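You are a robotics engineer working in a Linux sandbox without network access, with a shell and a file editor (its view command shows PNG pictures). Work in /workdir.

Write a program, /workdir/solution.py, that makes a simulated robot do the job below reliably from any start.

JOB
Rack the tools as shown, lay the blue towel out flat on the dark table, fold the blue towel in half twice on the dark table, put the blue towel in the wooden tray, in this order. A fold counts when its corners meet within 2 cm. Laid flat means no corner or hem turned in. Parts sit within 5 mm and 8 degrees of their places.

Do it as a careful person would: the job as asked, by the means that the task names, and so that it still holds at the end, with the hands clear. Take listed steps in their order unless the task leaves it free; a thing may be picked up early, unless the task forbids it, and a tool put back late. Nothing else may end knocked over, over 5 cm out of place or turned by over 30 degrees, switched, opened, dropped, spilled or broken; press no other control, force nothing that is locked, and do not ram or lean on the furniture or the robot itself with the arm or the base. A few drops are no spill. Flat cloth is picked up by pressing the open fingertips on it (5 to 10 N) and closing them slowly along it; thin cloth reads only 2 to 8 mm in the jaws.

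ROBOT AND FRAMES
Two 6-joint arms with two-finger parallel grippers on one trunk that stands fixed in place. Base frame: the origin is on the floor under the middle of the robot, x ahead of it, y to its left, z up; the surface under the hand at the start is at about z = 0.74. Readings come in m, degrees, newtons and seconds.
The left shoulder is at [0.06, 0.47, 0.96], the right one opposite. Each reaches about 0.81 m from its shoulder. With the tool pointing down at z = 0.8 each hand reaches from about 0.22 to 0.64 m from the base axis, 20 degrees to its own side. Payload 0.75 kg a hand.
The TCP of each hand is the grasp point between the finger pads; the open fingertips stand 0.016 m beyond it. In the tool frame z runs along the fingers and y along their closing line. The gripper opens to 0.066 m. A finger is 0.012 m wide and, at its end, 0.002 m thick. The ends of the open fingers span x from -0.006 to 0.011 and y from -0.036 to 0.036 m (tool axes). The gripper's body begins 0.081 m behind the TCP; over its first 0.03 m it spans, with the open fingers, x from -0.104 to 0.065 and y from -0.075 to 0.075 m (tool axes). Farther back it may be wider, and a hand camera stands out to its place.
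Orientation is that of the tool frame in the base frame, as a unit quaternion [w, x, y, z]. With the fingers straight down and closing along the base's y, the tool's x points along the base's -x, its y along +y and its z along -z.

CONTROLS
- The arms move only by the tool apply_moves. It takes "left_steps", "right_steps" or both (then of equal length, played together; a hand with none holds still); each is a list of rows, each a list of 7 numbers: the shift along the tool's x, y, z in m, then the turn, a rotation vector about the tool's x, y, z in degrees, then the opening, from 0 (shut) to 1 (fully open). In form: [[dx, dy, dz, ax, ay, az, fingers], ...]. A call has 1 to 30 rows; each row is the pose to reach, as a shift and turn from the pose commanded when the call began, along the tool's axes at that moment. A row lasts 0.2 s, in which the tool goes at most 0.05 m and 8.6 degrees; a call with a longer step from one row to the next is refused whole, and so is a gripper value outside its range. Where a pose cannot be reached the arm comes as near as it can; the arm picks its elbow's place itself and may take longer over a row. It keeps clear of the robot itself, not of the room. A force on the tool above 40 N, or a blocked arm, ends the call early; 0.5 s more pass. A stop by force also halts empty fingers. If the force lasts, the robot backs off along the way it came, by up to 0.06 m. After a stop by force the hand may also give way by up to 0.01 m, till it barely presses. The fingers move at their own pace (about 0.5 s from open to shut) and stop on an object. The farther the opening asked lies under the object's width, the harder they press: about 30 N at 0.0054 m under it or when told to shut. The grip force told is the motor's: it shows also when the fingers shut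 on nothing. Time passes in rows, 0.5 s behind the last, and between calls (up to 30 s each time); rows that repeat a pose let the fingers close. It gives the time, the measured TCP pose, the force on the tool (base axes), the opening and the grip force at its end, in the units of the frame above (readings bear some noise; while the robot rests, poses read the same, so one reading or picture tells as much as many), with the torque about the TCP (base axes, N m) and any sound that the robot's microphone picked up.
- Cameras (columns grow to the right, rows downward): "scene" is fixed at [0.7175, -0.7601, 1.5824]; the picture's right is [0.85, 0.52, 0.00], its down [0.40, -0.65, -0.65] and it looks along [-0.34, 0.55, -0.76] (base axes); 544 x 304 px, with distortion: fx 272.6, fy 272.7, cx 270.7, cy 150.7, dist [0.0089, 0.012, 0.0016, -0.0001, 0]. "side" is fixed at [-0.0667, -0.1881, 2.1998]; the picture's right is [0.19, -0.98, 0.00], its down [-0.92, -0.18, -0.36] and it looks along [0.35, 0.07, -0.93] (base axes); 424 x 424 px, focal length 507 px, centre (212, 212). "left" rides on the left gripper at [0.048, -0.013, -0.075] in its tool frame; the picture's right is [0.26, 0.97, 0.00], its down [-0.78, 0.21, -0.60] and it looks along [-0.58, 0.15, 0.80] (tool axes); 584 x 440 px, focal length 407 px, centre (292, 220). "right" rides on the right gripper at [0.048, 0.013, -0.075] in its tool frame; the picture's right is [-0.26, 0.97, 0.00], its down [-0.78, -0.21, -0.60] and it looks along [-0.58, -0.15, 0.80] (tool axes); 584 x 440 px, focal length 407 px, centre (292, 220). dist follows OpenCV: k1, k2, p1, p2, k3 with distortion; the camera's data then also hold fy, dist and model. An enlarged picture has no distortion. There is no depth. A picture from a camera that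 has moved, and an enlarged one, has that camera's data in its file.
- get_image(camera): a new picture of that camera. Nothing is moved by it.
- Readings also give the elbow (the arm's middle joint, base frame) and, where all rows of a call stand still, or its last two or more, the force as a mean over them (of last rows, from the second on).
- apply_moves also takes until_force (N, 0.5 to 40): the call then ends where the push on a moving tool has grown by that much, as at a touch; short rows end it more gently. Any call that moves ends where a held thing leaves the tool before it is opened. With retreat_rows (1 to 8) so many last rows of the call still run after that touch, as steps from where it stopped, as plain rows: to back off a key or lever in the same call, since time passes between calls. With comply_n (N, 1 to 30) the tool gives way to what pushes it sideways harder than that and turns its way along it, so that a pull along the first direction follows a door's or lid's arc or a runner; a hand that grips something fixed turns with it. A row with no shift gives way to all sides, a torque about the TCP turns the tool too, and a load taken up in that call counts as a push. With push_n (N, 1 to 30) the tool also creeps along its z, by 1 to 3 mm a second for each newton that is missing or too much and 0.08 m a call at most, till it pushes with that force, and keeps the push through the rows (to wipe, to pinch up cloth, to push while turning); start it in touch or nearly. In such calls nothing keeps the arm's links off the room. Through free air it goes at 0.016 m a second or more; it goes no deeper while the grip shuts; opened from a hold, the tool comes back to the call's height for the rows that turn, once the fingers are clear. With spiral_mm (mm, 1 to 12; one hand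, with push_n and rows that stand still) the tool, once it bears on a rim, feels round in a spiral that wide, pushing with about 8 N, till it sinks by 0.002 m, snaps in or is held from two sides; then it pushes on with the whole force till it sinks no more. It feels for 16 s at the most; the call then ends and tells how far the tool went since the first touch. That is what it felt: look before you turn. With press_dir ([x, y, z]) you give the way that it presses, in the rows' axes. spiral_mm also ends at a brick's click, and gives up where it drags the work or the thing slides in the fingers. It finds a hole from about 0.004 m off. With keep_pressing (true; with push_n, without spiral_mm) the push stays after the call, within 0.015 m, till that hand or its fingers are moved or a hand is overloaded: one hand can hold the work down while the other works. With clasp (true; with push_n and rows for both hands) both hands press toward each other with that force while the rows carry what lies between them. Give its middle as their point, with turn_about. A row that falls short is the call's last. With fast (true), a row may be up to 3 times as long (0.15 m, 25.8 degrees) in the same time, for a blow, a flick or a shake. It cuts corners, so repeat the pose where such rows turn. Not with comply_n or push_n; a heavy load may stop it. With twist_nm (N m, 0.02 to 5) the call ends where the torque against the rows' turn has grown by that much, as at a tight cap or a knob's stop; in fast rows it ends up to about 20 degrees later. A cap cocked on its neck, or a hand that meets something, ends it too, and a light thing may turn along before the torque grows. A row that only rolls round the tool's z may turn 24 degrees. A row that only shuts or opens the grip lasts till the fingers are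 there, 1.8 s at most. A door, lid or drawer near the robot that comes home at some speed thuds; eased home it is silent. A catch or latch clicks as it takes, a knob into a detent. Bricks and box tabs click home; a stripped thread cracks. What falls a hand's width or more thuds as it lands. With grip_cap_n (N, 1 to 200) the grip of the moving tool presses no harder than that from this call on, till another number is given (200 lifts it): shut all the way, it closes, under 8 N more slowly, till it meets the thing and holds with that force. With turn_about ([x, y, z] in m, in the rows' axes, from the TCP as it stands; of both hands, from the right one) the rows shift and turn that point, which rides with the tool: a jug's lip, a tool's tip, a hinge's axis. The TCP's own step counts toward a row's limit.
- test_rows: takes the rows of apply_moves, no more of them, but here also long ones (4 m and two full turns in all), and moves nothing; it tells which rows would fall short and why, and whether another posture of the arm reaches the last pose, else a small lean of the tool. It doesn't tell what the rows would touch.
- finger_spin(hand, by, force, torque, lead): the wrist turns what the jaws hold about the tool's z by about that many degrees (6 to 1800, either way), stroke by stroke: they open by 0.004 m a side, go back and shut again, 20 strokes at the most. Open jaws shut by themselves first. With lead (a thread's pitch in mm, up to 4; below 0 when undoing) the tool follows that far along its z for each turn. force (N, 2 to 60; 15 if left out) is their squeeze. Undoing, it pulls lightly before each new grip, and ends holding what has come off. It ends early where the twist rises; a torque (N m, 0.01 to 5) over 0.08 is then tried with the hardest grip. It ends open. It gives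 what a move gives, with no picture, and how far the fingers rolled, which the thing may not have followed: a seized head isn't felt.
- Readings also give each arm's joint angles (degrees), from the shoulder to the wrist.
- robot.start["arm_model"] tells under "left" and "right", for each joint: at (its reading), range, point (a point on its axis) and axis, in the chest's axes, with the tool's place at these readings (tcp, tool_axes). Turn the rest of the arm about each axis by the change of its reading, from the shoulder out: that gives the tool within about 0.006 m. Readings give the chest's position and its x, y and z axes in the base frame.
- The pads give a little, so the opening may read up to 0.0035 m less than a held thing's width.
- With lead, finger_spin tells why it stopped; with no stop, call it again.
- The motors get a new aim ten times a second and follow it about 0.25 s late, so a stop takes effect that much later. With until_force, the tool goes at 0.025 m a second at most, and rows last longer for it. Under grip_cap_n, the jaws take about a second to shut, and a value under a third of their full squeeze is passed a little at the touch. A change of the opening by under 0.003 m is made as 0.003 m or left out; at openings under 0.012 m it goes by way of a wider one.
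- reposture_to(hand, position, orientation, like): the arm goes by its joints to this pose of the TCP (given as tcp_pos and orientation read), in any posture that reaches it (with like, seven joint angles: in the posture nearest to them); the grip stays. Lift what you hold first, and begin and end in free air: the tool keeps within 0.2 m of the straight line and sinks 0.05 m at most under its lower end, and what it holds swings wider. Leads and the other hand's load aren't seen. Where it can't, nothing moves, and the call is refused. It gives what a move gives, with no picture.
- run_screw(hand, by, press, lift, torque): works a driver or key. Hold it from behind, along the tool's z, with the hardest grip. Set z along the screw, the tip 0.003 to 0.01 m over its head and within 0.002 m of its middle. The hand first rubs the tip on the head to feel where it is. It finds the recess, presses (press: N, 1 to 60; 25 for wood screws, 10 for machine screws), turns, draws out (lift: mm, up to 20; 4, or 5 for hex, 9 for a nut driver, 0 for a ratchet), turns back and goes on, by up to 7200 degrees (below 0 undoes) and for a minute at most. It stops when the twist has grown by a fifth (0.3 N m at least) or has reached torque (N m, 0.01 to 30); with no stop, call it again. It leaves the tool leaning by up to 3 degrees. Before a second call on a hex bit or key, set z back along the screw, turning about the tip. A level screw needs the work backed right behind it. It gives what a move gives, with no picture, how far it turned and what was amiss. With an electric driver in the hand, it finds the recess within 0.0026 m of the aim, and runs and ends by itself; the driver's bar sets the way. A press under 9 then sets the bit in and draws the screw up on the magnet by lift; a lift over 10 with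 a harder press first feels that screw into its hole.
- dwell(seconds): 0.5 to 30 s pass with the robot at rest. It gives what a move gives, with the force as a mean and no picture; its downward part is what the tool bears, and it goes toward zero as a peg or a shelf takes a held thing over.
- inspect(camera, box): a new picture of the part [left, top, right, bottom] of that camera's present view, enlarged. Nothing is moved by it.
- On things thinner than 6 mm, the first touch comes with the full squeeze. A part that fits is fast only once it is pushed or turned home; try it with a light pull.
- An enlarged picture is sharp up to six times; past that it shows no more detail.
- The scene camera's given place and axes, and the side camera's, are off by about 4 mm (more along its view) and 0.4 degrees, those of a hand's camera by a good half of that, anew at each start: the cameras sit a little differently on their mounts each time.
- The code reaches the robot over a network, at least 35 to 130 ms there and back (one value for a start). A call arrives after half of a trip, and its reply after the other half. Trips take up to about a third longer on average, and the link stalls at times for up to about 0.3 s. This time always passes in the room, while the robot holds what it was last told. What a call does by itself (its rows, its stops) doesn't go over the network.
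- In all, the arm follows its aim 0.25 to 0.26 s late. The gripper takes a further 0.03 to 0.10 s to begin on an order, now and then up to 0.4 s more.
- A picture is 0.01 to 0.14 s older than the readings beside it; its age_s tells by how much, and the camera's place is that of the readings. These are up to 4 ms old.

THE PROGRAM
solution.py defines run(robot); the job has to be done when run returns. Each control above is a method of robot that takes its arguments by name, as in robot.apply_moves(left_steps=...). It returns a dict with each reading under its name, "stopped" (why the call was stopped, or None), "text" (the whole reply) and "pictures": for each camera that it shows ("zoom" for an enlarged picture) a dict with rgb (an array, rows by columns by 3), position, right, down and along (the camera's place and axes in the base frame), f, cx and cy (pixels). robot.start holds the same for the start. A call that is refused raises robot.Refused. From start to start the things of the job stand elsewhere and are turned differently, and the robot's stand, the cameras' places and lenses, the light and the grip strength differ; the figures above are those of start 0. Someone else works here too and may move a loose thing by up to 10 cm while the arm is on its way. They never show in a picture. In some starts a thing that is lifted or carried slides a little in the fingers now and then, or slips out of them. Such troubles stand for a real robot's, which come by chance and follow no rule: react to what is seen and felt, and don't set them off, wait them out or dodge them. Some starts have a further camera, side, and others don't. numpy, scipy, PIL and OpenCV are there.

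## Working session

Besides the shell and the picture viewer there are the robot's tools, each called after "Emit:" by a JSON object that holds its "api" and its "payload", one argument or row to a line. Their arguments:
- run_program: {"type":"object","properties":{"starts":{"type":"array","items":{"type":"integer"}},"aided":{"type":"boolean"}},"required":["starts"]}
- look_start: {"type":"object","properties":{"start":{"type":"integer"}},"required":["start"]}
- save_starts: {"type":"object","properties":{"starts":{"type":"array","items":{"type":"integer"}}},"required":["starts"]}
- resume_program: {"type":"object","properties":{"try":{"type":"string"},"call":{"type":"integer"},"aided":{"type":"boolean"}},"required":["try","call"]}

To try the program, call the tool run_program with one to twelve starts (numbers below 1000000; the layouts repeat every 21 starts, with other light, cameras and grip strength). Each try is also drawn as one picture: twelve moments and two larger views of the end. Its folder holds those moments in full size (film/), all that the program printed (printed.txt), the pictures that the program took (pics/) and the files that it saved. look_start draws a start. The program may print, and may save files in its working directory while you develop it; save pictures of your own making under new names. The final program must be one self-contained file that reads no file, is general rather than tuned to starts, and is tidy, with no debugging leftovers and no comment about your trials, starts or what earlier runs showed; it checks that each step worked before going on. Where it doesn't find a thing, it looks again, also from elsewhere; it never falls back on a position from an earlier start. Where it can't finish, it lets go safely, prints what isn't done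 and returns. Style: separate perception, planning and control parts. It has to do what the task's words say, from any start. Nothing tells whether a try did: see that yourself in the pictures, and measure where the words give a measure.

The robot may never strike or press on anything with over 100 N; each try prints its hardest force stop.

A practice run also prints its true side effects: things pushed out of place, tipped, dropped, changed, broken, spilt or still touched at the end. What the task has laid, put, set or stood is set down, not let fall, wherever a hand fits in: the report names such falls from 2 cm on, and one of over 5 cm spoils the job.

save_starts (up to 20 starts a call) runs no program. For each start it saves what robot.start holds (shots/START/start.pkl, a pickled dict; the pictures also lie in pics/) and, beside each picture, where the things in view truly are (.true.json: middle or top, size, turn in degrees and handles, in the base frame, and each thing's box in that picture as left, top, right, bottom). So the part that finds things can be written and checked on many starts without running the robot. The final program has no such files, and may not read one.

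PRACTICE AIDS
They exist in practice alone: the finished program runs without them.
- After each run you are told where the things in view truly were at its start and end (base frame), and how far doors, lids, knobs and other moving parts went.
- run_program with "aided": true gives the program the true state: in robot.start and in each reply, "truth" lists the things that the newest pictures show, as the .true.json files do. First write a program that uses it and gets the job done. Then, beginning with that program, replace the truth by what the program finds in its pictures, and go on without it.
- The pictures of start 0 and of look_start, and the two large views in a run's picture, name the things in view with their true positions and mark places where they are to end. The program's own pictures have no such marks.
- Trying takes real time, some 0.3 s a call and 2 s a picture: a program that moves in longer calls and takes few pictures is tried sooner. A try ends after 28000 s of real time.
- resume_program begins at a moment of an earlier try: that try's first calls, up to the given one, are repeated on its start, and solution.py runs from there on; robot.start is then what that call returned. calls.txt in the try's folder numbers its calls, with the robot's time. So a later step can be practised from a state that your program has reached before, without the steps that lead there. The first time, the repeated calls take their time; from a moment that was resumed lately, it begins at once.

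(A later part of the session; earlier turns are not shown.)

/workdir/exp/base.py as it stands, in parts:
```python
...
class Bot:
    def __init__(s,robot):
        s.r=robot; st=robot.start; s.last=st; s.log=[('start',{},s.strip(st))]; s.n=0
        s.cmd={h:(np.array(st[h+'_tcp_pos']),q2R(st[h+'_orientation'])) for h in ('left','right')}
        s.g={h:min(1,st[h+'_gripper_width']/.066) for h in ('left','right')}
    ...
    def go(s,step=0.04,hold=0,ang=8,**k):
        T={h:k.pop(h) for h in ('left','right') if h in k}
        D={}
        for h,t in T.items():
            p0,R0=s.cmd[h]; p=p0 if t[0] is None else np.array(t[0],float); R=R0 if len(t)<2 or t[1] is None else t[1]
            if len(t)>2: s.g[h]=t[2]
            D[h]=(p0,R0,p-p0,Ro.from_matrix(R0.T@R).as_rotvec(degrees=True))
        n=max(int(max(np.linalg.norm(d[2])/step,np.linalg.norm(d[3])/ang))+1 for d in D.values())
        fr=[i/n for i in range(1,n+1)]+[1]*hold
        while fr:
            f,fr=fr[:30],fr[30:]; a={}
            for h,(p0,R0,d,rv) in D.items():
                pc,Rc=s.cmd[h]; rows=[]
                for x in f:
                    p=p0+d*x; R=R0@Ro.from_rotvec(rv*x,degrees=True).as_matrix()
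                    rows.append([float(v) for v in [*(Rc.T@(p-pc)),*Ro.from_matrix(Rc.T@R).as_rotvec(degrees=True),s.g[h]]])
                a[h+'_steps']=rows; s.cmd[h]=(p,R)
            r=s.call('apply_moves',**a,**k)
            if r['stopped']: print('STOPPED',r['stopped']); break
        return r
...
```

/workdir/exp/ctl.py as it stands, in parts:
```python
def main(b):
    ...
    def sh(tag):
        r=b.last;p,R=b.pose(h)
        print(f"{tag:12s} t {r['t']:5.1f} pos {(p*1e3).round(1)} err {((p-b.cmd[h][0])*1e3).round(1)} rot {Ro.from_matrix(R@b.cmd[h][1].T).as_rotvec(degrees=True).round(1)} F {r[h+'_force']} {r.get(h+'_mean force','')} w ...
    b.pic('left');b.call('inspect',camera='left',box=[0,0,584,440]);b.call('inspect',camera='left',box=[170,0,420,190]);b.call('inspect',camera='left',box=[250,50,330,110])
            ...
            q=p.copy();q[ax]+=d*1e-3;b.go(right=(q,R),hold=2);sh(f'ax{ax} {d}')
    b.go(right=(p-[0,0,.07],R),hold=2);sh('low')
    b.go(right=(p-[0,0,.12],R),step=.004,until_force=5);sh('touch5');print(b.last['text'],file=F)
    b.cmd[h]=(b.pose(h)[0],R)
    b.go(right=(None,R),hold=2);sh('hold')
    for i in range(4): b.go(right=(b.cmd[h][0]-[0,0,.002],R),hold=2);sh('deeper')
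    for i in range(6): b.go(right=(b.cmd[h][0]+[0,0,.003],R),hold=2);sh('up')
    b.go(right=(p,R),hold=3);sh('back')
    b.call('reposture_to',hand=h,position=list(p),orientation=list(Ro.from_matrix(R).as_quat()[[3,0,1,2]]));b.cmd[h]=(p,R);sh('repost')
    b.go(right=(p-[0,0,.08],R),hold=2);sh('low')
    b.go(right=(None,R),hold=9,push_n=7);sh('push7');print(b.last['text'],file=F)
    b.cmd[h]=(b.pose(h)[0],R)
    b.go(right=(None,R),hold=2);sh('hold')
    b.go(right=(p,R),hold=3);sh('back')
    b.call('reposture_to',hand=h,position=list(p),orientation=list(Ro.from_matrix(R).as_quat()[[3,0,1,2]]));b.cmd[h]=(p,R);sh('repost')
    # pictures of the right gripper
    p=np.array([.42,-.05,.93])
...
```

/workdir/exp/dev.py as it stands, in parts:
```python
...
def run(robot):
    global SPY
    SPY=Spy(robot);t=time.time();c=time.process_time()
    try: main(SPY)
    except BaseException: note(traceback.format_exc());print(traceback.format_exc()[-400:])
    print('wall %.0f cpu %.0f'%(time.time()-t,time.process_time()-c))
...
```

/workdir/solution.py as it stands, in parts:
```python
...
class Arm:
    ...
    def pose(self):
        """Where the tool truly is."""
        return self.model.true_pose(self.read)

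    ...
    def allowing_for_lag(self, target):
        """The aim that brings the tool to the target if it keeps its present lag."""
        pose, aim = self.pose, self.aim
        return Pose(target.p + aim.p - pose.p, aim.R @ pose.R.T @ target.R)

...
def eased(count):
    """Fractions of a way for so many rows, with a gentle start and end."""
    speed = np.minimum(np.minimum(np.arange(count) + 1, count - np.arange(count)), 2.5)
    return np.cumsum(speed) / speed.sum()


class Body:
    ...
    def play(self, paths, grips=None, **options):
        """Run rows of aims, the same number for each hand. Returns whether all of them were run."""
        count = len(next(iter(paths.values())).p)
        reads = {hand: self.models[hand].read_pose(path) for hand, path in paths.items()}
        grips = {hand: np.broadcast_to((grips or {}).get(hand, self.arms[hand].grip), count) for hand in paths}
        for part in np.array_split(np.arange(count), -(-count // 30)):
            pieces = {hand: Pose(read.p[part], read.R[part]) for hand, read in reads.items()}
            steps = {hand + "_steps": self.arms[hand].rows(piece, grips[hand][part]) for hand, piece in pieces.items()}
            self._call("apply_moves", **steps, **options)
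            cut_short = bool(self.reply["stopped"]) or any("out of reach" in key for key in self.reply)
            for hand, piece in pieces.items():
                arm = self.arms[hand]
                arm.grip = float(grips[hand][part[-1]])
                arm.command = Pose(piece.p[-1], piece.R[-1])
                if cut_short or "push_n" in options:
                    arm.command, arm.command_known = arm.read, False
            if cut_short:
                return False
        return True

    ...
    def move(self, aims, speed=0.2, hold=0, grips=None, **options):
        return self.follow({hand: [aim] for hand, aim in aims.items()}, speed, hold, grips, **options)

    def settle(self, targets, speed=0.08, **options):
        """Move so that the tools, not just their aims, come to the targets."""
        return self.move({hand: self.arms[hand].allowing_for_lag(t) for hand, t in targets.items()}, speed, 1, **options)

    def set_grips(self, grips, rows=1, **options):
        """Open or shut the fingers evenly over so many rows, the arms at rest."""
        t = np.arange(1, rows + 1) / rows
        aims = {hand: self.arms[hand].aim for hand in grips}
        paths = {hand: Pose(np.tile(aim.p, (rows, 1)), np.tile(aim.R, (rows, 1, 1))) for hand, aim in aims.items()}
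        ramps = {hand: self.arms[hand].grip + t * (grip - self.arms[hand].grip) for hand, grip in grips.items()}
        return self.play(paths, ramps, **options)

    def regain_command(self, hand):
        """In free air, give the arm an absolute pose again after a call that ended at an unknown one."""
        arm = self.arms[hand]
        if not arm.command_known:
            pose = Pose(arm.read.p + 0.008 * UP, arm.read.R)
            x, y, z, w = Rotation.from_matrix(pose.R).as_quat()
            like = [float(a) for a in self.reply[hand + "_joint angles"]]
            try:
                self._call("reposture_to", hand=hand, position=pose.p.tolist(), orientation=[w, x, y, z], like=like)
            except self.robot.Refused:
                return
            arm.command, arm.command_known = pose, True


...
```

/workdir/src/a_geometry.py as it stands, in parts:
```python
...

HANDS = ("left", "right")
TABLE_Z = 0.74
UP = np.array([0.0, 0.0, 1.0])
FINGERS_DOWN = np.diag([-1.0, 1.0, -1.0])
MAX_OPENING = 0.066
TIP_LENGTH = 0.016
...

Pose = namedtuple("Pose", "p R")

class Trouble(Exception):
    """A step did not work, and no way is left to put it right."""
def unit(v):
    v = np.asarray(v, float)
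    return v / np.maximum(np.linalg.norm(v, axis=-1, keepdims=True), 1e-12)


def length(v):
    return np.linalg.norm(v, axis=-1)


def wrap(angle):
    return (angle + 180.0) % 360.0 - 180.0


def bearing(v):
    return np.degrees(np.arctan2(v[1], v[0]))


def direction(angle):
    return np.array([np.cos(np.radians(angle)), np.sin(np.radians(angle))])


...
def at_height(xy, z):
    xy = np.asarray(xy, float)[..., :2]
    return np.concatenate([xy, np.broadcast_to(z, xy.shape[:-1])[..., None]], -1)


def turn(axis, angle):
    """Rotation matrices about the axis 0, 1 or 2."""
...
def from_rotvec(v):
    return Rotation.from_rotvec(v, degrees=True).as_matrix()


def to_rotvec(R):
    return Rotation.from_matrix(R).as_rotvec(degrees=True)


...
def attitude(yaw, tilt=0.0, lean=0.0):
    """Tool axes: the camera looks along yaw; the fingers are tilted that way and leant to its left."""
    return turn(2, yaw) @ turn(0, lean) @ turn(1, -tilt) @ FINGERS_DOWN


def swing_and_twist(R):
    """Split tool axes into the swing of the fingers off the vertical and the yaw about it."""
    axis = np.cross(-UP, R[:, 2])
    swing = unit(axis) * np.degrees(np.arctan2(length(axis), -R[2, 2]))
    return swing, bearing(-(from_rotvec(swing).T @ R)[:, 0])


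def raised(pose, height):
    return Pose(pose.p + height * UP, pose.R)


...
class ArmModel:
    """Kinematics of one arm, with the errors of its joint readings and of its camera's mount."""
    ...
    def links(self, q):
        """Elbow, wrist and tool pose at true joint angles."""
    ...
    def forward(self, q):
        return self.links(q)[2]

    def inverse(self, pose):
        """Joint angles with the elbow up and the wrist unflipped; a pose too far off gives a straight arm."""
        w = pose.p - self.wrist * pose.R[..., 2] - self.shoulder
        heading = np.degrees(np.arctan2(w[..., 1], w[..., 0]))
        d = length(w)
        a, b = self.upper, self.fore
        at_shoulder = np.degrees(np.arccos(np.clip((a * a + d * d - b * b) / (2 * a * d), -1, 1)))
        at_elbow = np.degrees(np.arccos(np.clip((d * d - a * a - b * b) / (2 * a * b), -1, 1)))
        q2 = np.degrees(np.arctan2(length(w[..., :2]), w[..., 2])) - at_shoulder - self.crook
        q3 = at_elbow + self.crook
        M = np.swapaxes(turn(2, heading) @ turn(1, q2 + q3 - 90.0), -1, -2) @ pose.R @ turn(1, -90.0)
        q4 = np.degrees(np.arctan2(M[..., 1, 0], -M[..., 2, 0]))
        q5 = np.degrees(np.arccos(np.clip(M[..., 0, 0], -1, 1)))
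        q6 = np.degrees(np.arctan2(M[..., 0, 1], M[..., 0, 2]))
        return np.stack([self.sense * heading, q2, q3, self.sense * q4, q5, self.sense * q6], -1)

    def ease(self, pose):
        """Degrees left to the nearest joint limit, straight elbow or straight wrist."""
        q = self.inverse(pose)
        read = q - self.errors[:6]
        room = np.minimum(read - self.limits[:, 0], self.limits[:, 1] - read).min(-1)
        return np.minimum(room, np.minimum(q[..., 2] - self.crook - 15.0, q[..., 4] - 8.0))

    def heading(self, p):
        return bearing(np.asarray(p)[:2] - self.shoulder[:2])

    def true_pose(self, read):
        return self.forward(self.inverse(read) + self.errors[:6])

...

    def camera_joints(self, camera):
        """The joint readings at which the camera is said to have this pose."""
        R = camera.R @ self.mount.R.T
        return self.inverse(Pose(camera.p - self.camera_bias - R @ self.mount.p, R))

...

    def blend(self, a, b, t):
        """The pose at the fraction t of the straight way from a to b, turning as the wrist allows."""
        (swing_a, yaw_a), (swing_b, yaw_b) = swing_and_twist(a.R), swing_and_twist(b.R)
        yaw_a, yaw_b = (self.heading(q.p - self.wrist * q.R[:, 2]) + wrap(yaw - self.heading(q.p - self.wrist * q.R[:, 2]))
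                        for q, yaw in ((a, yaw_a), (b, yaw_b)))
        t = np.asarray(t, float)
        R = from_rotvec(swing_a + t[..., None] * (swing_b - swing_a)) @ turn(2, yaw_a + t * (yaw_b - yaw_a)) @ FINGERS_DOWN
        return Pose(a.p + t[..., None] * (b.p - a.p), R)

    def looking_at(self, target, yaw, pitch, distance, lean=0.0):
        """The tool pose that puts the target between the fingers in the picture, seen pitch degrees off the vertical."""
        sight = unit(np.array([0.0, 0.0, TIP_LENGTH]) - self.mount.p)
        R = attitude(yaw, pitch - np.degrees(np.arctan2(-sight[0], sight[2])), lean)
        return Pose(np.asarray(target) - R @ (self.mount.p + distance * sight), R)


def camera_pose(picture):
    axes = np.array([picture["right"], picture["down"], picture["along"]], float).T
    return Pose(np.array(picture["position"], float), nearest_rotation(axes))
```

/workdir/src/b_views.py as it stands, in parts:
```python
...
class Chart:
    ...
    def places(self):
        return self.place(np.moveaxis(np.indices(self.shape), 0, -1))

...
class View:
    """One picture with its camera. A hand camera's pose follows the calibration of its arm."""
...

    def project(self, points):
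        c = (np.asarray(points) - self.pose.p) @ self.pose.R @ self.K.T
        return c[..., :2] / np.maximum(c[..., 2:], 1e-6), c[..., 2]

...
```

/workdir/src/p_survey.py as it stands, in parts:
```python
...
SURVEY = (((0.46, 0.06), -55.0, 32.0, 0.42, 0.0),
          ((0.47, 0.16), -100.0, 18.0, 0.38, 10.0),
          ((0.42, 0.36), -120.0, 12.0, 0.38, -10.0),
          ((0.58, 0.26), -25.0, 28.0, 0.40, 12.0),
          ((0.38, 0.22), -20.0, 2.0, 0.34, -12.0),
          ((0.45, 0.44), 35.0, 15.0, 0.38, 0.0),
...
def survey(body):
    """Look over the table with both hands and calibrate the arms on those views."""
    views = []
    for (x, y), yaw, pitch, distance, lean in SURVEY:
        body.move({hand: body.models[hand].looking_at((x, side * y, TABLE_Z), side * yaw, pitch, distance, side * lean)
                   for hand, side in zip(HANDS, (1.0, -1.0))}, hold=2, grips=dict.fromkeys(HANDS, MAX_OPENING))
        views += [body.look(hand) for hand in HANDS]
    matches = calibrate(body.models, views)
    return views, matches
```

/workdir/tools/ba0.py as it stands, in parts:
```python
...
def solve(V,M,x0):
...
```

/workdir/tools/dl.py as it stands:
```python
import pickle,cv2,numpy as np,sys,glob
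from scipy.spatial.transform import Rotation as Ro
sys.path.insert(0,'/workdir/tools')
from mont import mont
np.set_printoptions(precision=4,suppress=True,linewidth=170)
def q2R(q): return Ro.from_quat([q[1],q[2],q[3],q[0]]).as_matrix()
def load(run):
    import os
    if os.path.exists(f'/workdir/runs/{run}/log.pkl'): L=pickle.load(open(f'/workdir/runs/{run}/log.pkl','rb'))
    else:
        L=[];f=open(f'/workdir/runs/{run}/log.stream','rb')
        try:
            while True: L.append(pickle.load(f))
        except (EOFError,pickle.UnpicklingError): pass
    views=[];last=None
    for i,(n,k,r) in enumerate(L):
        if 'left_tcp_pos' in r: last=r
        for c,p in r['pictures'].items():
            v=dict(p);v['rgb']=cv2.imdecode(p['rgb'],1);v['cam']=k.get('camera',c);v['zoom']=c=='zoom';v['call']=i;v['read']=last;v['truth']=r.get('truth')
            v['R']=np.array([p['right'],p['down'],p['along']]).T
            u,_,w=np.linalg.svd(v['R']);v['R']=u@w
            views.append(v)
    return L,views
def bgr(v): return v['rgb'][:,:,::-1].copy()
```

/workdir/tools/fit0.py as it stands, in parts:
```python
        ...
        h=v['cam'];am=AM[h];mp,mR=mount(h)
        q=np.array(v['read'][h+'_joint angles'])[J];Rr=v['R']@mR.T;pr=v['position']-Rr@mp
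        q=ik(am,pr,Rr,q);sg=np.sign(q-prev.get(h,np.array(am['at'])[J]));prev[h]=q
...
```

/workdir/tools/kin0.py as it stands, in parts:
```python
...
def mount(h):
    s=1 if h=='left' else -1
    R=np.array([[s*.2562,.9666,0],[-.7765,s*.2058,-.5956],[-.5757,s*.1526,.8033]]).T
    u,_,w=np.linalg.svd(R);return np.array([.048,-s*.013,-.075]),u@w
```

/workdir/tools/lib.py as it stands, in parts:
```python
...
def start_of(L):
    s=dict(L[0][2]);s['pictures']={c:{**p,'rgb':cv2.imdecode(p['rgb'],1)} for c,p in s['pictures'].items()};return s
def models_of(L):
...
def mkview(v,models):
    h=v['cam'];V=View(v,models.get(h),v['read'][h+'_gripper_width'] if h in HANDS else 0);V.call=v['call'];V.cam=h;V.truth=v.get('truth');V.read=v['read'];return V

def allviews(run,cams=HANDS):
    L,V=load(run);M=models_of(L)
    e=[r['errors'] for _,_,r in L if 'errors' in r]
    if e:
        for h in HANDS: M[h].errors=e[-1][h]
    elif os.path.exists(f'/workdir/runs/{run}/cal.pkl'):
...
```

View /workdir/view/a.png

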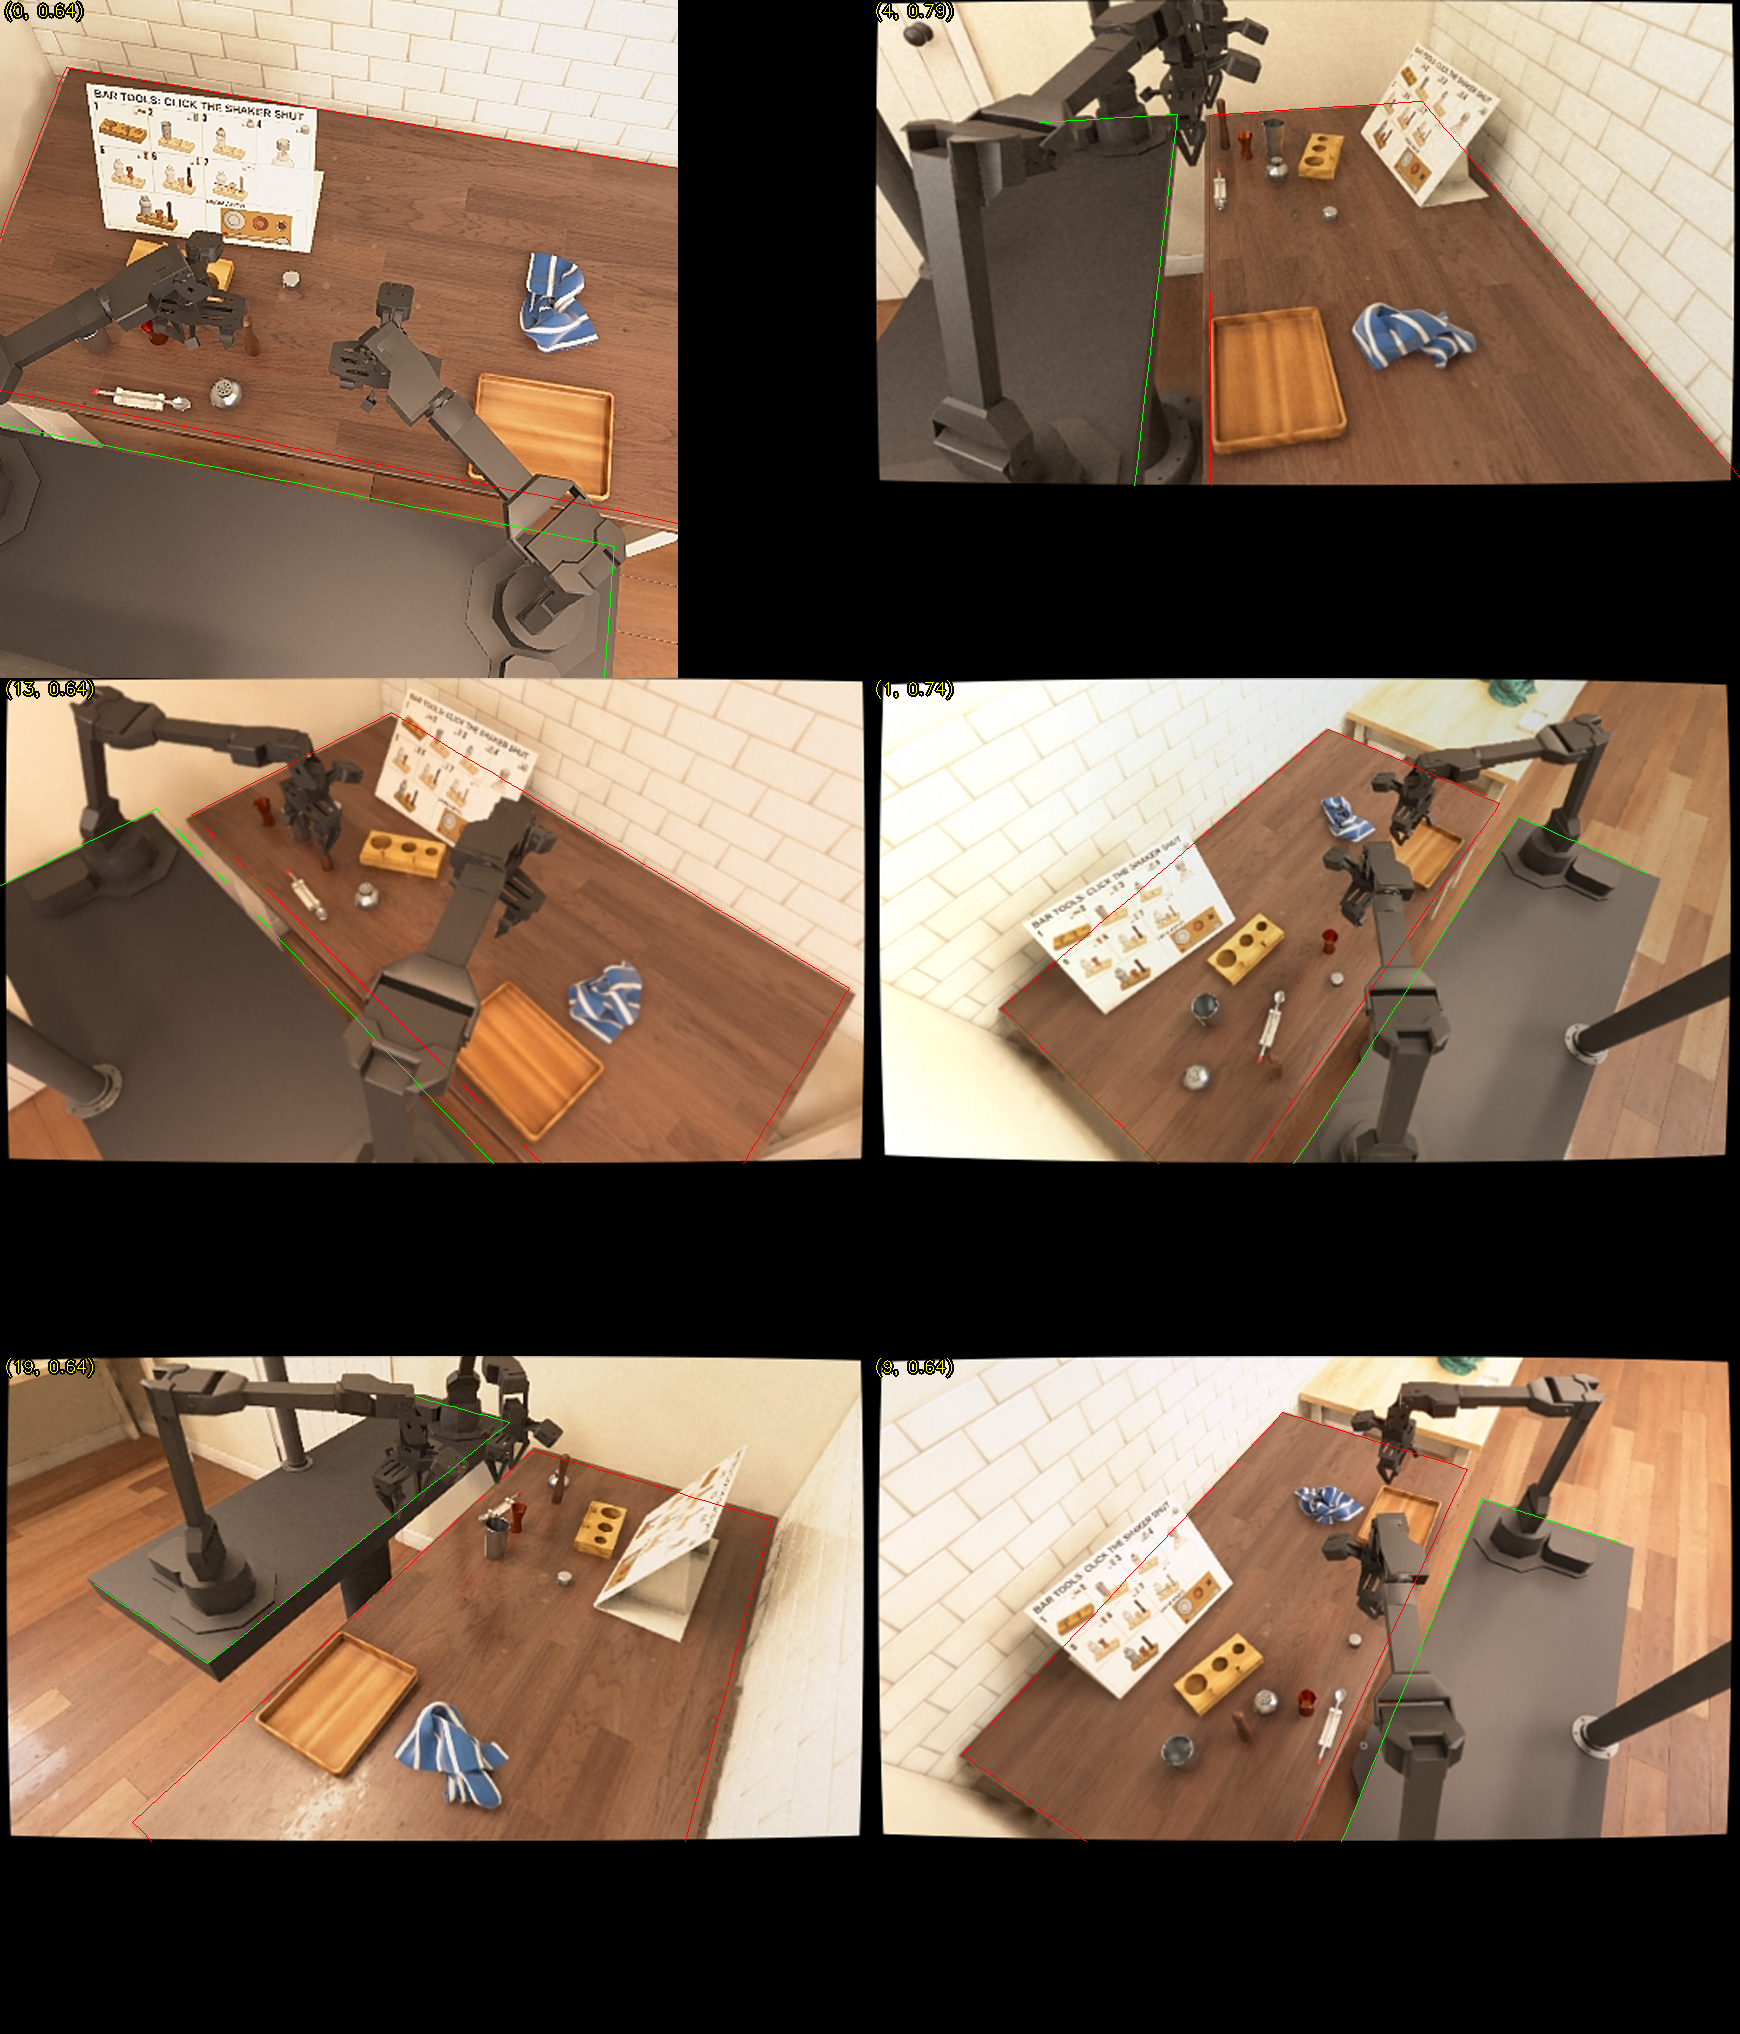

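```bash
cd /workdir && python3 - <<'E'
s=open('src/a_geometry.py').read()
old=s[s.index("    def inverse(self, pose):"):s.index("    def heading(self, p):")]
new='''    def inverse(self, pose):
        """Joint angles with the elbow up and the forearm rolled least; a pose too far off gives a straight arm."""
        w = pose.p - self.wrist * pose.R[..., 2] - self.shoulder
        heading = np.degrees(np.arctan2(w[..., 1], w[..., 0]))
        d = length(w)
        a, b = self.upper, self.fore
        at_shoulder = np.degrees(np.arccos(np.clip((a * a + d * d - b * b) / (2 * a * d), -1, 1)))
        at_elbow = np.degrees(np.arccos(np.clip((d * d - a * a - b * b) / (2 * a * b), -1, 1)))
        q2 = np.degrees(np.arctan2(length(w[..., :2]), w[..., 2])) - at_shoulder - self.crook
        q3 = at_elbow + self.crook
        M = np.swapaxes(turn(2, heading) @ turn(1, q2 + q3 - 90.0), -1, -2) @ pose.R @ turn(1, -90.0)
        way = np.where(M[..., 2, 0] > 0, -1.0, 1.0)
        q4 = np.degrees(np.arctan2(way * M[..., 1, 0], -way * M[..., 2, 0]))
        q5 = way * np.degrees(np.arccos(np.clip(M[..., 0, 0], -1, 1)))
        q6 = np.degrees(np.arctan2(way * M[..., 0, 1], way * M[..., 0, 2]))
        return np.stack([self.sense * heading, q2, q3, self.sense * q4, q5, self.sense * q6], -1)

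    def ease(self, q):
        """Degrees left to the nearest joint limit, straight elbow or far-rolled forearm."""
        read = q - self.errors[:6]
        room = np.minimum(read - self.limits[:, 0], self.limits[:, 1] - read).min(-1) - 3.0
        return np.minimum(room, np.minimum(q[..., 2] - self.crook - 18.0, 75.0 - np.abs(q[..., 3])))

'''
s=s.replace(old,new)
old=s[s.index("    def true_pose(self, read):"):s.index("    def camera_joints")]
new='''    def true_joints(self, read, angles):
        """True joint angles for a pose as read; the coarser angle readings settle a nearly straight wrist."""
        q = np.array(angles, float)[self.JOINTS]
        fine = self.inverse(read)
        return (fine if np.abs(fine - q).max() < 2.0 else q) + self.errors[:6]

'''
s=s.replace(old,new)
old=s[s.index("    def blend(self, a, b, t):"):s.index("    def looking_at")]
new='''    def glide(self, start, end, points=None):
        """Joint path on which the wrist joints turn evenly while the TCP goes straight, or through the points."""
        if points is None:
            points = np.linspace(self.forward(start).p, self.forward(end).p, PATH_POINTS)
        q = np.linspace(start, end, len(points))
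        for _ in range(7):
            p = self.forward(q).p
            J = np.stack([(self.forward(q + 0.01 * step).p - p) / 0.01 for step in np.eye(6)[:3]], -1)
            pull = np.linalg.solve(J @ np.swapaxes(J, 1, 2) + 1e-8 * np.eye(3), (points - p)[..., None])
            q[:, :3] += np.clip((np.swapaxes(J, 1, 2) @ pull)[..., 0], -15.0, 15.0)
        return q

    def straight(self, start, pose):
        """Joint path on which the tool shifts and turns evenly to a pose nearby."""
        p, R = self.forward(start)
        t = np.linspace(0.0, 1.0, PATH_POINTS)[:, None]
        return self.inverse(Pose(p + t * (pose.p - p), from_rotvec(t * to_rotvec(pose.R @ R.T)) @ R))

    def balls(self, q, opening):
        """Centres and radii of balls that cover the fingers, the gripper and the arm."""
        elbow, wrist, tool = self.links(q)
        finger = FINGER_BALLS + [0.0, opening / 2, 0.0, 0.0]
        hand = np.concatenate([finger, finger * [1.0, -1.0, 1.0, 1.0], GRIPPER_BALLS])
        t = np.linspace(0.0, 1.0, 7)[1:, None]
        centres = [tool.p[..., None, :] + hand[:, :3] @ np.swapaxes(tool.R, -1, -2),
                   wrist[..., None, :] + t * (elbow - wrist)[..., None, :]]
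        return np.concatenate(centres, -2), np.append(hand[:, 3], [0.042] * len(t))

'''
s=s.replace(old,new)
old=s[s.index("def swing_and_twist"):s.index("def raised")]
s=s.replace(old,'')
s=s.replace('''Pose = namedtuple''','''FINGERTIP = np.array([0.003, 0.0, TIP_LENGTH])
PATH_POINTS = 33

# Balls (x, y, z, radius) in the tool frame; a finger's y counts outward from its pad.
FINGER_BALLS = np.array([[-0.002, 0.001, 0.013, 0.003], [0.008, 0.001, 0.013, 0.003], [-0.004, 0.003, 0.0, 0.005],
                         [0.009, 0.003, 0.0, 0.005], [-0.008, 0.006, -0.018, 0.007], [0.013, 0.006, -0.018, 0.007],
                         [-0.012, 0.010, -0.040, 0.010], [0.020, 0.010, -0.040, 0.010], [-0.010, 0.012, -0.064, 0.014],
                         [0.012, 0.012, -0.064, 0.014]])
GRIPPER_BALLS = np.array([[x, y, -0.096, 0.018] for x in (-0.012, 0.012) for y in np.linspace(-0.06, 0.06, 6)]
                         + [[0.054, y, -0.085, 0.014] for y in (-0.012, 0.012)]
                         + [[0.036, 0.0, -0.090, 0.014], [-0.080, 0.0, -0.113, 0.031], [-0.048, 0.0, -0.122, 0.022],
                            [0.0, 0.0, -0.125, 0.036], [0.0, 0.0, -0.160, 0.044], [0.0, 0.0, -0.200, 0.046]])

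Pose = namedtuple''')
s=s.replace('''    return turn(2, yaw) @ turn(0, lean) @ turn(1, -tilt) @ FINGERS_DOWN
''','''    return turn(2, yaw) @ turn(0, lean) @ turn(1, -np.asarray(tilt)) @ FINGERS_DOWN


def tool_at(place, R, point=FINGERTIP):
    """The tool pose with these axes that brings a point of the tool to the place."""
    return Pose(place - R @ point, R)


def options(*ranges):
    """All combinations of the values, as one array for each range."""
    return [grid.ravel() for grid in np.meshgrid(*ranges, indexing="ij")]
''')
old=s[s.index("        R = attitude(yaw, pitch"):s.index("def camera_pose")]
s=s.replace(old,'''        R = attitude(yaw, pitch - np.degrees(np.arctan2(-sight[0], sight[2])), lean)
        return Pose(np.asarray(target) - R @ self.mount.p - np.asarray(distance)[..., None] * (R @ sight), R)


''')
s=s.replace('''        return bearing(np.asarray(p)[:2] - self.shoulder[:2])''','''        return bearing(np.asarray(p)[..., :2] - self.shoulder[:2])''')
s=s.replace("np.arctan2(v[1], v[0])","np.arctan2(v[..., 1], v[..., 0])")
s=s.replace("return np.array([np.cos(np.radians(angle)), np.sin(np.radians(angle))])","return np.stack([np.cos(np.radians(angle)), np.sin(np.radians(angle))], -1)")
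s=s.replace('''HANDS = ("left", "right")
''','''HANDS = ("left", "right")
OTHER = {"left": "right", "right": "left"}
SIDE = {"left": 1.0, "right": -1.0}
''')
open('src/a_geometry.py','w').write(s)
E
cat > src/g_planning.py <<'E'
# ======================================================================================
# Planning: free space, postures and routes
# ======================================================================================

class Solid:
    """An upright block with rounded edges; with no half sizes it is a cylinder."""

    def __init__(self, centre, top, half=(0.0, 0.0), yaw=0.0, radius=0.0):
        self.centre, self.top, self.half = np.array(centre[:2], float), top, np.array(half)
        self.axes, self.radius = turn(2, yaw)[:2, :2], radius

    def ground_distance(self, points):
        beyond = np.abs((points[..., :2] - self.centre) @ self.axes) - self.half
        return length(np.maximum(beyond, 0.0)) + np.minimum(beyond.max(-1), 0.0) - self.radius

    def distance(self, points):
        aside, above = self.ground_distance(points), points[..., 2] - self.top
        return np.hypot(np.maximum(aside, 0.0), np.maximum(above, 0.0)) + np.minimum(np.maximum(aside, above), 0.0)


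class Room:
    """The things that the arms have to keep clear of, by name."""

    def __init__(self):
        self.solids = {"base plate": [Solid((0.0, 0.0), 0.835, (0.185, 0.61))]}
        self.wall_y = 0.65

    def distance(self, points, ignore=()):
        nearest = self.wall_y - points[..., 1]
        for name, solids in self.solids.items():
            for solid in solids if name not in ignore else ():
                nearest = np.minimum(nearest, solid.distance(points))
        return nearest

    def free_ground(self, places, ignore=()):
        """How far places on the table are from any thing and from the table's front edge."""
        return np.minimum(self.distance(at_height(places, TABLE_Z), ignore), places[..., 0] - TABLE_FRONT)


class Planner:
    """Chooses postures and routes for one arm. Postures are true joint angles, paths are arrays of them."""

    FINGERS = 2 * len(FINGER_BALLS)

    def __init__(self, arm, other_arm, room):
        self.arm, self.model, self.other_arm, self.room = arm, arm.model, other_arm, room
        self.load = np.zeros((0, 4))

    def clearance(self, q, opening=None, ignore=(), touch_table=False, other=None):
        """The least gap between the arm, with its load, and anything else.

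        The other arm counts at its present posture, at the one given, or with other=False not at all.
        """
        centres, radii = self.model.balls(q, self.arm.grip if opening is None else opening)
        above_table = centres[..., 2] - radii - TABLE_Z
        gaps = np.minimum(self.room.distance(centres, ignore) - radii, 1.0)
        first = self.FINGERS if touch_table else 0
        gaps = np.minimum(gaps.min(-1), above_table[..., first:].min(-1))
        if len(self.load):
            tool = self.model.forward(q)
            load = tool.p[..., None, :] + self.load[:, :3] @ np.swapaxes(tool.R, -1, -2)
            gaps = np.minimum(gaps, (self.room.distance(load, ignore) - self.load[:, 3]).min(-1))
        if other is not False:
            theirs, their_radii = self.other_arm.model.balls(self.other_arm.joints if other is None else other, self.other_arm.grip)
            apart = length(centres[..., ::2, None, :] - theirs[..., None, ::2, :]) - radii[::2, None] - their_radii[::2]
            gaps = np.minimum(gaps, apart.min((-1, -2)) - 0.02)
        return gaps

    def usable(self, poses):
        """Postures for the poses, and their ease; a nearly straight wrist counts as uneasy."""
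        q = self.model.inverse(poses)
        return q, np.minimum(self.model.ease(q), np.abs(q[..., 4]) - 10.0)

    def choose(self, poses, cost, gap=0.03, **how):
        """Index and posture of the cheapest pose that the arm reaches with room to spare; None if there is none."""
        q, ease = self.usable(poses)
        cost = cost + 0.1 * np.maximum(12.0 - ease, 0.0)
        order = np.array([i for i in np.argsort(cost) if ease[i] > 0], int)
        for part in np.array_split(order, len(order) // 60 + 1):
            free = part[self.clearance(q[part], **how) >= gap]
            if len(free):
                return free[0], q[free[0]]
        return None

    def is_smooth(self, path):
        return self.model.ease(path).min() > -3.0 and np.abs(np.diff(path, axis=0)).max() < 20.0

    def route(self, goal, gap=0.03, **how):
        """A path to the goal posture: straight if that is free, else over the things or round by the shoulder."""
        start = self.arm.command
        a, b = self.model.forward(start).p, self.model.forward(goal).p
        t = np.linspace(0.0, 1.0, 2 * PATH_POINTS)
        ends = np.minimum(self.clearance(np.array([start, goal]), **how), gap) - 0.004
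        best = None
        for height, inward in ((0.0, 0.0), (0.95, 0.0), (1.02, 0.0), (1.10, 0.0), (1.02, 0.1), (1.10, 0.15), (1.2, 0.1)):
            up_a, up_b = (at_height(p, max(p[2], height)) for p in (a, b))
            middle = (up_a + up_b) / 2
            corners = np.array([a, up_a, middle + inward * at_height(unit((self.model.shoulder - middle)[:2]), 0.0), up_b, b])
            along = np.append(0.0, np.cumsum(length(np.diff(corners, axis=0)) + 1e-5))
            points = np.stack([np.interp(t * along[-1], along, c) for c in corners.T], -1)
            turning = np.clip((t * along[-1] - 0.6 * along[1]) / (0.4 * along[3] + 0.6 * (along[4] - along[1])), 0.0, 1.0)
            path = self.model.glide(start, goal, points, turning)
            if not self.is_smooth(path):
                continue
            needed = np.minimum(gap - 0.004, np.minimum(ends[0] + 0.25 * length(points - a), ends[1] + 0.25 * length(points - b)))
            spare = (self.clearance(path, **how) - needed).min()
            if spare >= 0:
                return path
            if best is None or spare > best[0]:
                best = spare, path
        if best is None or best[0] < -0.6 * gap:
            raise Trouble("the %s arm finds no free way" % self.arm.hand)
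        return best[1]

    def viewpoint(self, target, distance, pitch=15.0, yaw=None, avoid=()):
        """A posture that shows the target about so; sights near those to avoid cost more. None if out of reach."""
        heading = self.model.heading(target)
        yaws, pitches, distances = options(heading + np.arange(-120, 121, 15), np.arange(-5, 61, 5), np.array([0.85, 1.0, 1.2]) * distance)
        poses = self.model.looking_at(target, yaws, pitches, distances)
        cost = np.abs(pitches - pitch) / 12 + np.abs(distances / distance - 1.0) * 3 + np.abs(wrap(yaws - (heading if yaw is None else yaw))) / 90
        sights = unit(poses.p + poses.R @ self.model.mount.p - target)
        for place in avoid:
            cost += 6.0 * np.maximum(1.0 - length(sights - unit(place - target)) / 0.45, 0.0)
        found = self.choose(poses, cost, gap=0.04, opening=MAX_OPENING)
        return None if found is None else found[1]


E
python3 - <<'E'
s=open('/workdir/src/a_geometry.py').read()
s=s.replace('''    def glide(self, start, end, points=None):
        """Joint path on which the wrist joints turn evenly while the TCP goes straight, or through the points."""
        if points is None:
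            points = np.linspace(self.forward(start).p, self.forward(end).p, PATH_POINTS)
        q = np.linspace(start, end, len(points))
''','''    def glide(self, start, end, points=None, turning=None):
        """Joint path on which the TCP goes straight, or through the points, while the wrist joints turn evenly."""
        if points is None:
            points = np.linspace(self.forward(start).p, self.forward(end).p, PATH_POINTS)
        if turning is None:
            turning = np.linspace(0.0, 1.0, len(points))
        q = start + turning[:, None] * (end - start)
''')
s=s.replace("TABLE_Z = 0.74\n","TABLE_Z = 0.74\nTABLE_FRONT = 0.26\n")
open('/workdir/src/a_geometry.py','w').write(s)
E
cat > src/m_control.py <<'E'
# ======================================================================================
# Control: moving the arms
# ======================================================================================

class Arm:
    """What is known of one arm: its model, the joint angles last commanded and the latest readings."""

    def __init__(self, hand, start):
        self.hand = hand
        self.model = ArmModel(hand, start)
        self.take_readings(start)
        self.command = self.joints
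        self.command_known = True
        self.grip = self.width

    def take_readings(self, reply):
        w, x, y, z = reply[self.hand + "_orientation"]
        self.read = Pose(np.array(reply[self.hand + "_tcp_pos"]), Rotation.from_quat([x, y, z, w]).as_matrix())
        self.angles = [float(angle) for angle in reply[self.hand + "_joint angles"]]
        self.force = np.array(reply.get(self.hand + "_mean force", reply[self.hand + "_force"]))
        self.width = reply[self.hand + "_gripper_width"]

    @property
    def joints(self):
        return self.model.true_joints(self.read, self.angles)

    @property
    def command(self):
        """The true joint angles that the arm would have without the sag and friction of its joints."""
        return self._sent + self.model.errors[:6]

    @command.setter
    def command(self, q):
        self._sent = q - self.model.errors[:6]

    @property
    def pose(self):
        """Where the tool truly is."""
        return self.model.forward(self.joints)

    @property
    def aim(self):
        return self.model.forward(self.command)

    @property
    def fingertip(self):
        return self.pose.p + self.pose.R @ FINGERTIP

    def allowing_for_lag(self, target):
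        """The aim that brings the tool to the target if it keeps its present lag."""
        pose, aim = self.pose, self.aim
        return Pose(target.p + aim.p - pose.p, aim.R @ pose.R.T @ target.R)

    def rows(self, path, grips):
        p, R = self.model.forward(self._sent)
        poses = self.model.forward(path - self.model.errors[:6])
        shifts, turns = (poses.p - p) @ R, to_rotvec(R.T @ poses.R)
        return np.column_stack([shifts, turns, np.clip(grips / MAX_OPENING, 0.0, 1.0)]).tolist()


def eased(count):
    """Fractions of a way for so many rows, with a gentle start and end."""
    speed = np.minimum(np.minimum(np.arange(count) + 1, count - np.arange(count)), 2.5)
    return np.cumsum(speed) / speed.sum()


def resampled(path, fractions):
    return np.stack([np.interp(fractions, np.linspace(0.0, 1.0, len(path)), column) for column in path.T], -1)


class Body:
    """Both arms and the cameras. All poses and angles are true ones; the readings' errors are dealt with here."""

    ROW_TIME = 0.2

    def __init__(self, robot):
        self.robot = robot
        self.room = Room()
        self.arms = {hand: Arm(hand, robot.start) for hand in HANDS}
        self.models = {hand: arm.model for hand, arm in self.arms.items()}
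        self.planners = {hand: Planner(self.arms[hand], self.arms[OTHER[hand]], self.room) for hand in HANDS}
        self.fixed_cameras = [name for name in robot.start["pictures"] if name not in HANDS]
        self.reply = robot.start

    def _call(self, name, **arguments):
        self.reply = getattr(self.robot, name)(**arguments)
        for arm in self.arms.values():
            arm.take_readings(self.reply)

    def look(self, camera):
        """A new view, with the robot's own parts marked as blocked."""
        picture = self.robot.get_image(camera=camera)["pictures"][camera]
        view = View(picture, self.models[camera], self.arms[camera].width) if camera in HANDS else View(picture)
        for hand, arm in self.arms.items():
            if hand != camera:
                view.hide_balls(*arm.model.balls(arm.joints, arm.width))
        return view

    def wait(self, seconds):
        self._call("dwell", seconds=seconds)

    def play(self, rows, grips=None, **how):
        """Run rows of joint angles, the same number for each hand. Returns whether all of them were run."""
        count = len(next(iter(rows.values())))
        grips = {hand: np.broadcast_to((grips or {}).get(hand, self.arms[hand].grip), count) for hand in rows}
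        for part in np.array_split(np.arange(count), -(-count // 30)):
            steps = {hand + "_steps": self.arms[hand].rows(rows[hand][part], grips[hand][part]) for hand in rows}
            self._call("apply_moves", **steps, **how)
            cut_short = bool(self.reply["stopped"]) or any("out of reach" in key for key in self.reply)
            for hand in rows:
                arm = self.arms[hand]
                arm.grip, arm.command = float(grips[hand][part[-1]]), rows[hand][part[-1]]
                if cut_short or "push_n" in how:
                    arm.command, arm.command_known = arm.joints, False
            if cut_short:
                return False
        return True

    def follow(self, paths, speed=0.2, hold=0, grips=None, **how):
        """Lead the hands along their paths in step, at this speed at the most, and stay for some rows."""
        fine = np.linspace(0.0, 1.0, 129)
        costs = np.full(128, 1e-4)
        for hand, path in paths.items():
            q = resampled(path, fine)
            p, R = self.models[hand].forward(q)
            costs = np.max([costs, length(np.diff(p, axis=0)) / (speed * self.ROW_TIME), np.abs(np.diff(q, axis=0)).max(1) / 12.0,
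                            length(to_rotvec(np.swapaxes(R[:-1], 1, 2) @ R[1:])) / 7.8], 0)
        count = int(np.ceil(costs.sum()))
        while np.diff(eased(count), prepend=0.0).max() * costs.sum() > 1.0:
            count += 1
        stations = np.interp(np.append(eased(count), [1.0] * hold) * costs.sum(), np.append(0.0, np.cumsum(costs)), fine)
        return self.play({hand: resampled(path, stations) for hand, path in paths.items()}, grips, **how)

    def glide(self, goals, speed=0.2, hold=0, grips=None):
        """Go straight to these postures."""
        paths = {hand: self.models[hand].glide(self.arms[hand].command, goal) for hand, goal in goals.items()}
        return self.follow(paths, speed, hold, grips)

    def travel(self, goals, speed=0.2, hold=0, grips=None, **how):
        """Go to these postures by free routes; both arms at once if they keep clear of each other that way."""
        for hand in goals:
            self.regain_command(hand)
        if len(goals) == 2:
            paths = {hand: self.planners[hand].route(goal, other=False, **how) for hand, goal in goals.items()}
            apart = [self.planners["left"].clearance(paths["left"], other=other, **how) for other in (paths["right"], False)]
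            if (apart[0] >= np.minimum(apart[1], min(apart[0][0], apart[0][-1], 0.03))).all():
                return self.follow(paths, speed, hold, grips)
        order = sorted(goals, key=lambda hand: -self.planners[hand].clearance(goals[hand], **how))
        return all([self.follow({hand: self.planners[hand].route(goals[hand], **how)}, speed, hold, grips) for hand in order])

    def shift(self, aims, speed=0.1, hold=0, grips=None, **how):
        """Move the aims straight to poses nearby."""
        paths = {hand: self.models[hand].straight(self.arms[hand].command, aim) for hand, aim in aims.items()}
        for hand, path in paths.items():
            if np.abs(np.diff(path, axis=0)).max() > 20.0:
                paths[hand] = self.models[hand].glide(self.arms[hand].command, path[-1])
        return self.follow(paths, speed, hold, grips, **how)

    def lift(self, hands, height, speed=0.1, **how):
        return self.shift({hand: raised(self.arms[hand].aim, height) for hand in hands}, speed, **how)

    def settle(self, targets, speed=0.08, **how):
        """Move so that the tools, not just their aims, come to the targets."""
        return self.shift({hand: self.arms[hand].allowing_for_lag(t) for hand, t in targets.items()}, speed, 1, **how)

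    def set_grips(self, grips, rows=1, **how):
        """Open or shut the fingers evenly over so many rows, the arms at rest."""
        t = np.arange(1, rows + 1) / rows
        ramps = {hand: self.arms[hand].grip + t * (grip - self.arms[hand].grip) for hand, grip in grips.items()}
        return self.play({hand: np.tile(self.arms[hand].command, (rows, 1)) for hand in grips}, ramps, **how)

    def press(self, hand, force, rows, way=-UP, **how):
        """Creep this way till the tool pushes with that force."""
        arm = self.arms[hand]
        return self.set_grips({hand: arm.grip}, rows, push_n=force, press_dir=(arm.aim.R.T @ way).tolist(), **how)

    def regain_command(self, hand):
        """In free air, give the arm an absolute pose again after a call that ended at an unknown one."""
        arm = self.arms[hand]
        if not arm.command_known:
            pose = raised(arm.read, 0.008)
            x, y, z, w = Rotation.from_matrix(pose.R).as_quat()
            try:
                self._call("reposture_to", hand=hand, position=pose.p.tolist(), orientation=[w, x, y, z], like=arm.angles)
            except self.robot.Refused:
                return
            arm.command, arm.command_known = arm.model.inverse(pose) + arm.model.errors[:6], True


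E
python3 - <<'E'
s=open('/workdir/src/b_views.py').read()
s=s.replace('''    def project(self, points):''','''    def hide_balls(self, centres, radii):
        pixels, depth = self.project(centres)
        for pixel, distance, radius in zip(pixels, depth, radii):
            if distance > radius and np.abs(pixel).max() < 5000:
                cv2.circle(self.clear, tuple(int(n) for n in pixel), int(self.K[0, 0] * (1.2 * radius + 0.005) / distance), 0, -1)

    def project(self, points):''',1)
open('/workdir/src/b_views.py','w').write(s)
s=open('/workdir/src/p_survey.py').read()
old=s[s.index("        body.move("):s.index("        views +=")]
s=s.replace(old,'''        goals = {hand: model.inverse(model.looking_at((x, SIDE[hand] * y, TABLE_Z), SIDE[hand] * yaw, pitch, distance, SIDE[hand] * lean))
                 for hand, model in body.models.items()}
        body.glide(goals, hold=2, grips=dict.fromkeys(HANDS, MAX_OPENING))
''')
open('/workdir/src/p_survey.py','w').write(s)
E
cat > /tmp/a.py <<'E'
import sys;sys.path.insert(0,'/workdir/tools')
from lib import *
L,M,V=allviews('006_start0');m=M['left'];print(m.limits,m.crook)
for (x, y), yaw, pitch, distance, lean in SURVEY:
    P=m.looking_at((x,y,.74),yaw,pitch,distance,lean);q=m.inverse(P);c,r=m.balls(q,.066);print(q.round(0),m.ease(q).round(0),P.p,np.abs(m.forward(q).R-P.R).max().round(5),(c[:,1]+r).max().round(2))
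for p,t in (((.44,0,.93),105),((.44,0,1.35),75),((.44,0,1.35),60),((.44,-.1,1.35),75),((.44,-.1,1.35),110),((.44,-.1,.93),105),((.44,.1,.93),105),((.4,.15,1.2),50)):
    P=Pose(np.array(p),attitude(m.heading(np.array(p)),t));q=m.inverse(P);print(p,t,q.round(0),m.ease(q).round(0),np.abs(m.forward(q).R-P.R).max().round(5))
E
python3 /tmp/a.py
```

```text
[[-175.  175.]
 [-104.   70.]
 [   2.  178.]
 [-175.  175.]
 [-105.  126.]
 [-175.  175.]] 11.230760554536396
[47.  6. 91.  1. 80. -8.] 45.0 [0.3325 0.1754 1.0224] 0.0 0.45
[ 38.   7.  93. -14.  77. -58.] 48.0 [0.4045 0.2549 1.0068] 0.0 0.45
[  19.   13.   82.  -17.   92. -102.] 32.0 [0.4606 0.3975 1.0254] 0.0 0.47
[ 39.  15.  82. -12.  86.  15.] 39.0 [0.4156 0.2347 1.0024] 0.0 0.43
[ 28.  25.  74.  15. 106.   6.] 18.0 [0.387  0.2428 0.9895] 0.0 0.43
[10.  7. 89.  9. 92. 45.] 32.0 [0.4138 0.3739 1.0207] 0.0 0.49
[ -8.   3.  95.  12.  86. -10.] 38.0 [0.4214 0.4833 1.0218] 0.0 0.58
(0.44, 0, 0.93) 105 [ 51.  44. 104.   0. -73.   0.] 23.0 0.0
(0.44, 0, 1.35) 75 [51. 27. 21. -0. 57.  0.] -8.0 0.0
(0.44, 0, 1.35) 60 [51. 30. 11.  0. 79. -0.] -18.0 0.0
(0.44, -0.1, 1.35) 75 [56. 37. 11.  0. 57. -0.] -18.0 0.0
(0.44, -0.1, 1.35) 110 [56. 34. 35.  0.  1. -0.] 6.0 0.0
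(0.44, -0.1, 0.93) 105 [ 56.  54.  80.  -0. -59.   0.] 13.0 0.0
(0.44, 0.1, 0.93) 105 [ 44.  38. 121.  -0. -84.   0.] 16.0 0.0
(0.4, 0.15, 1.2) 50 [43. -7. 85. -0. 52.  0.] 56.0 0.0
```

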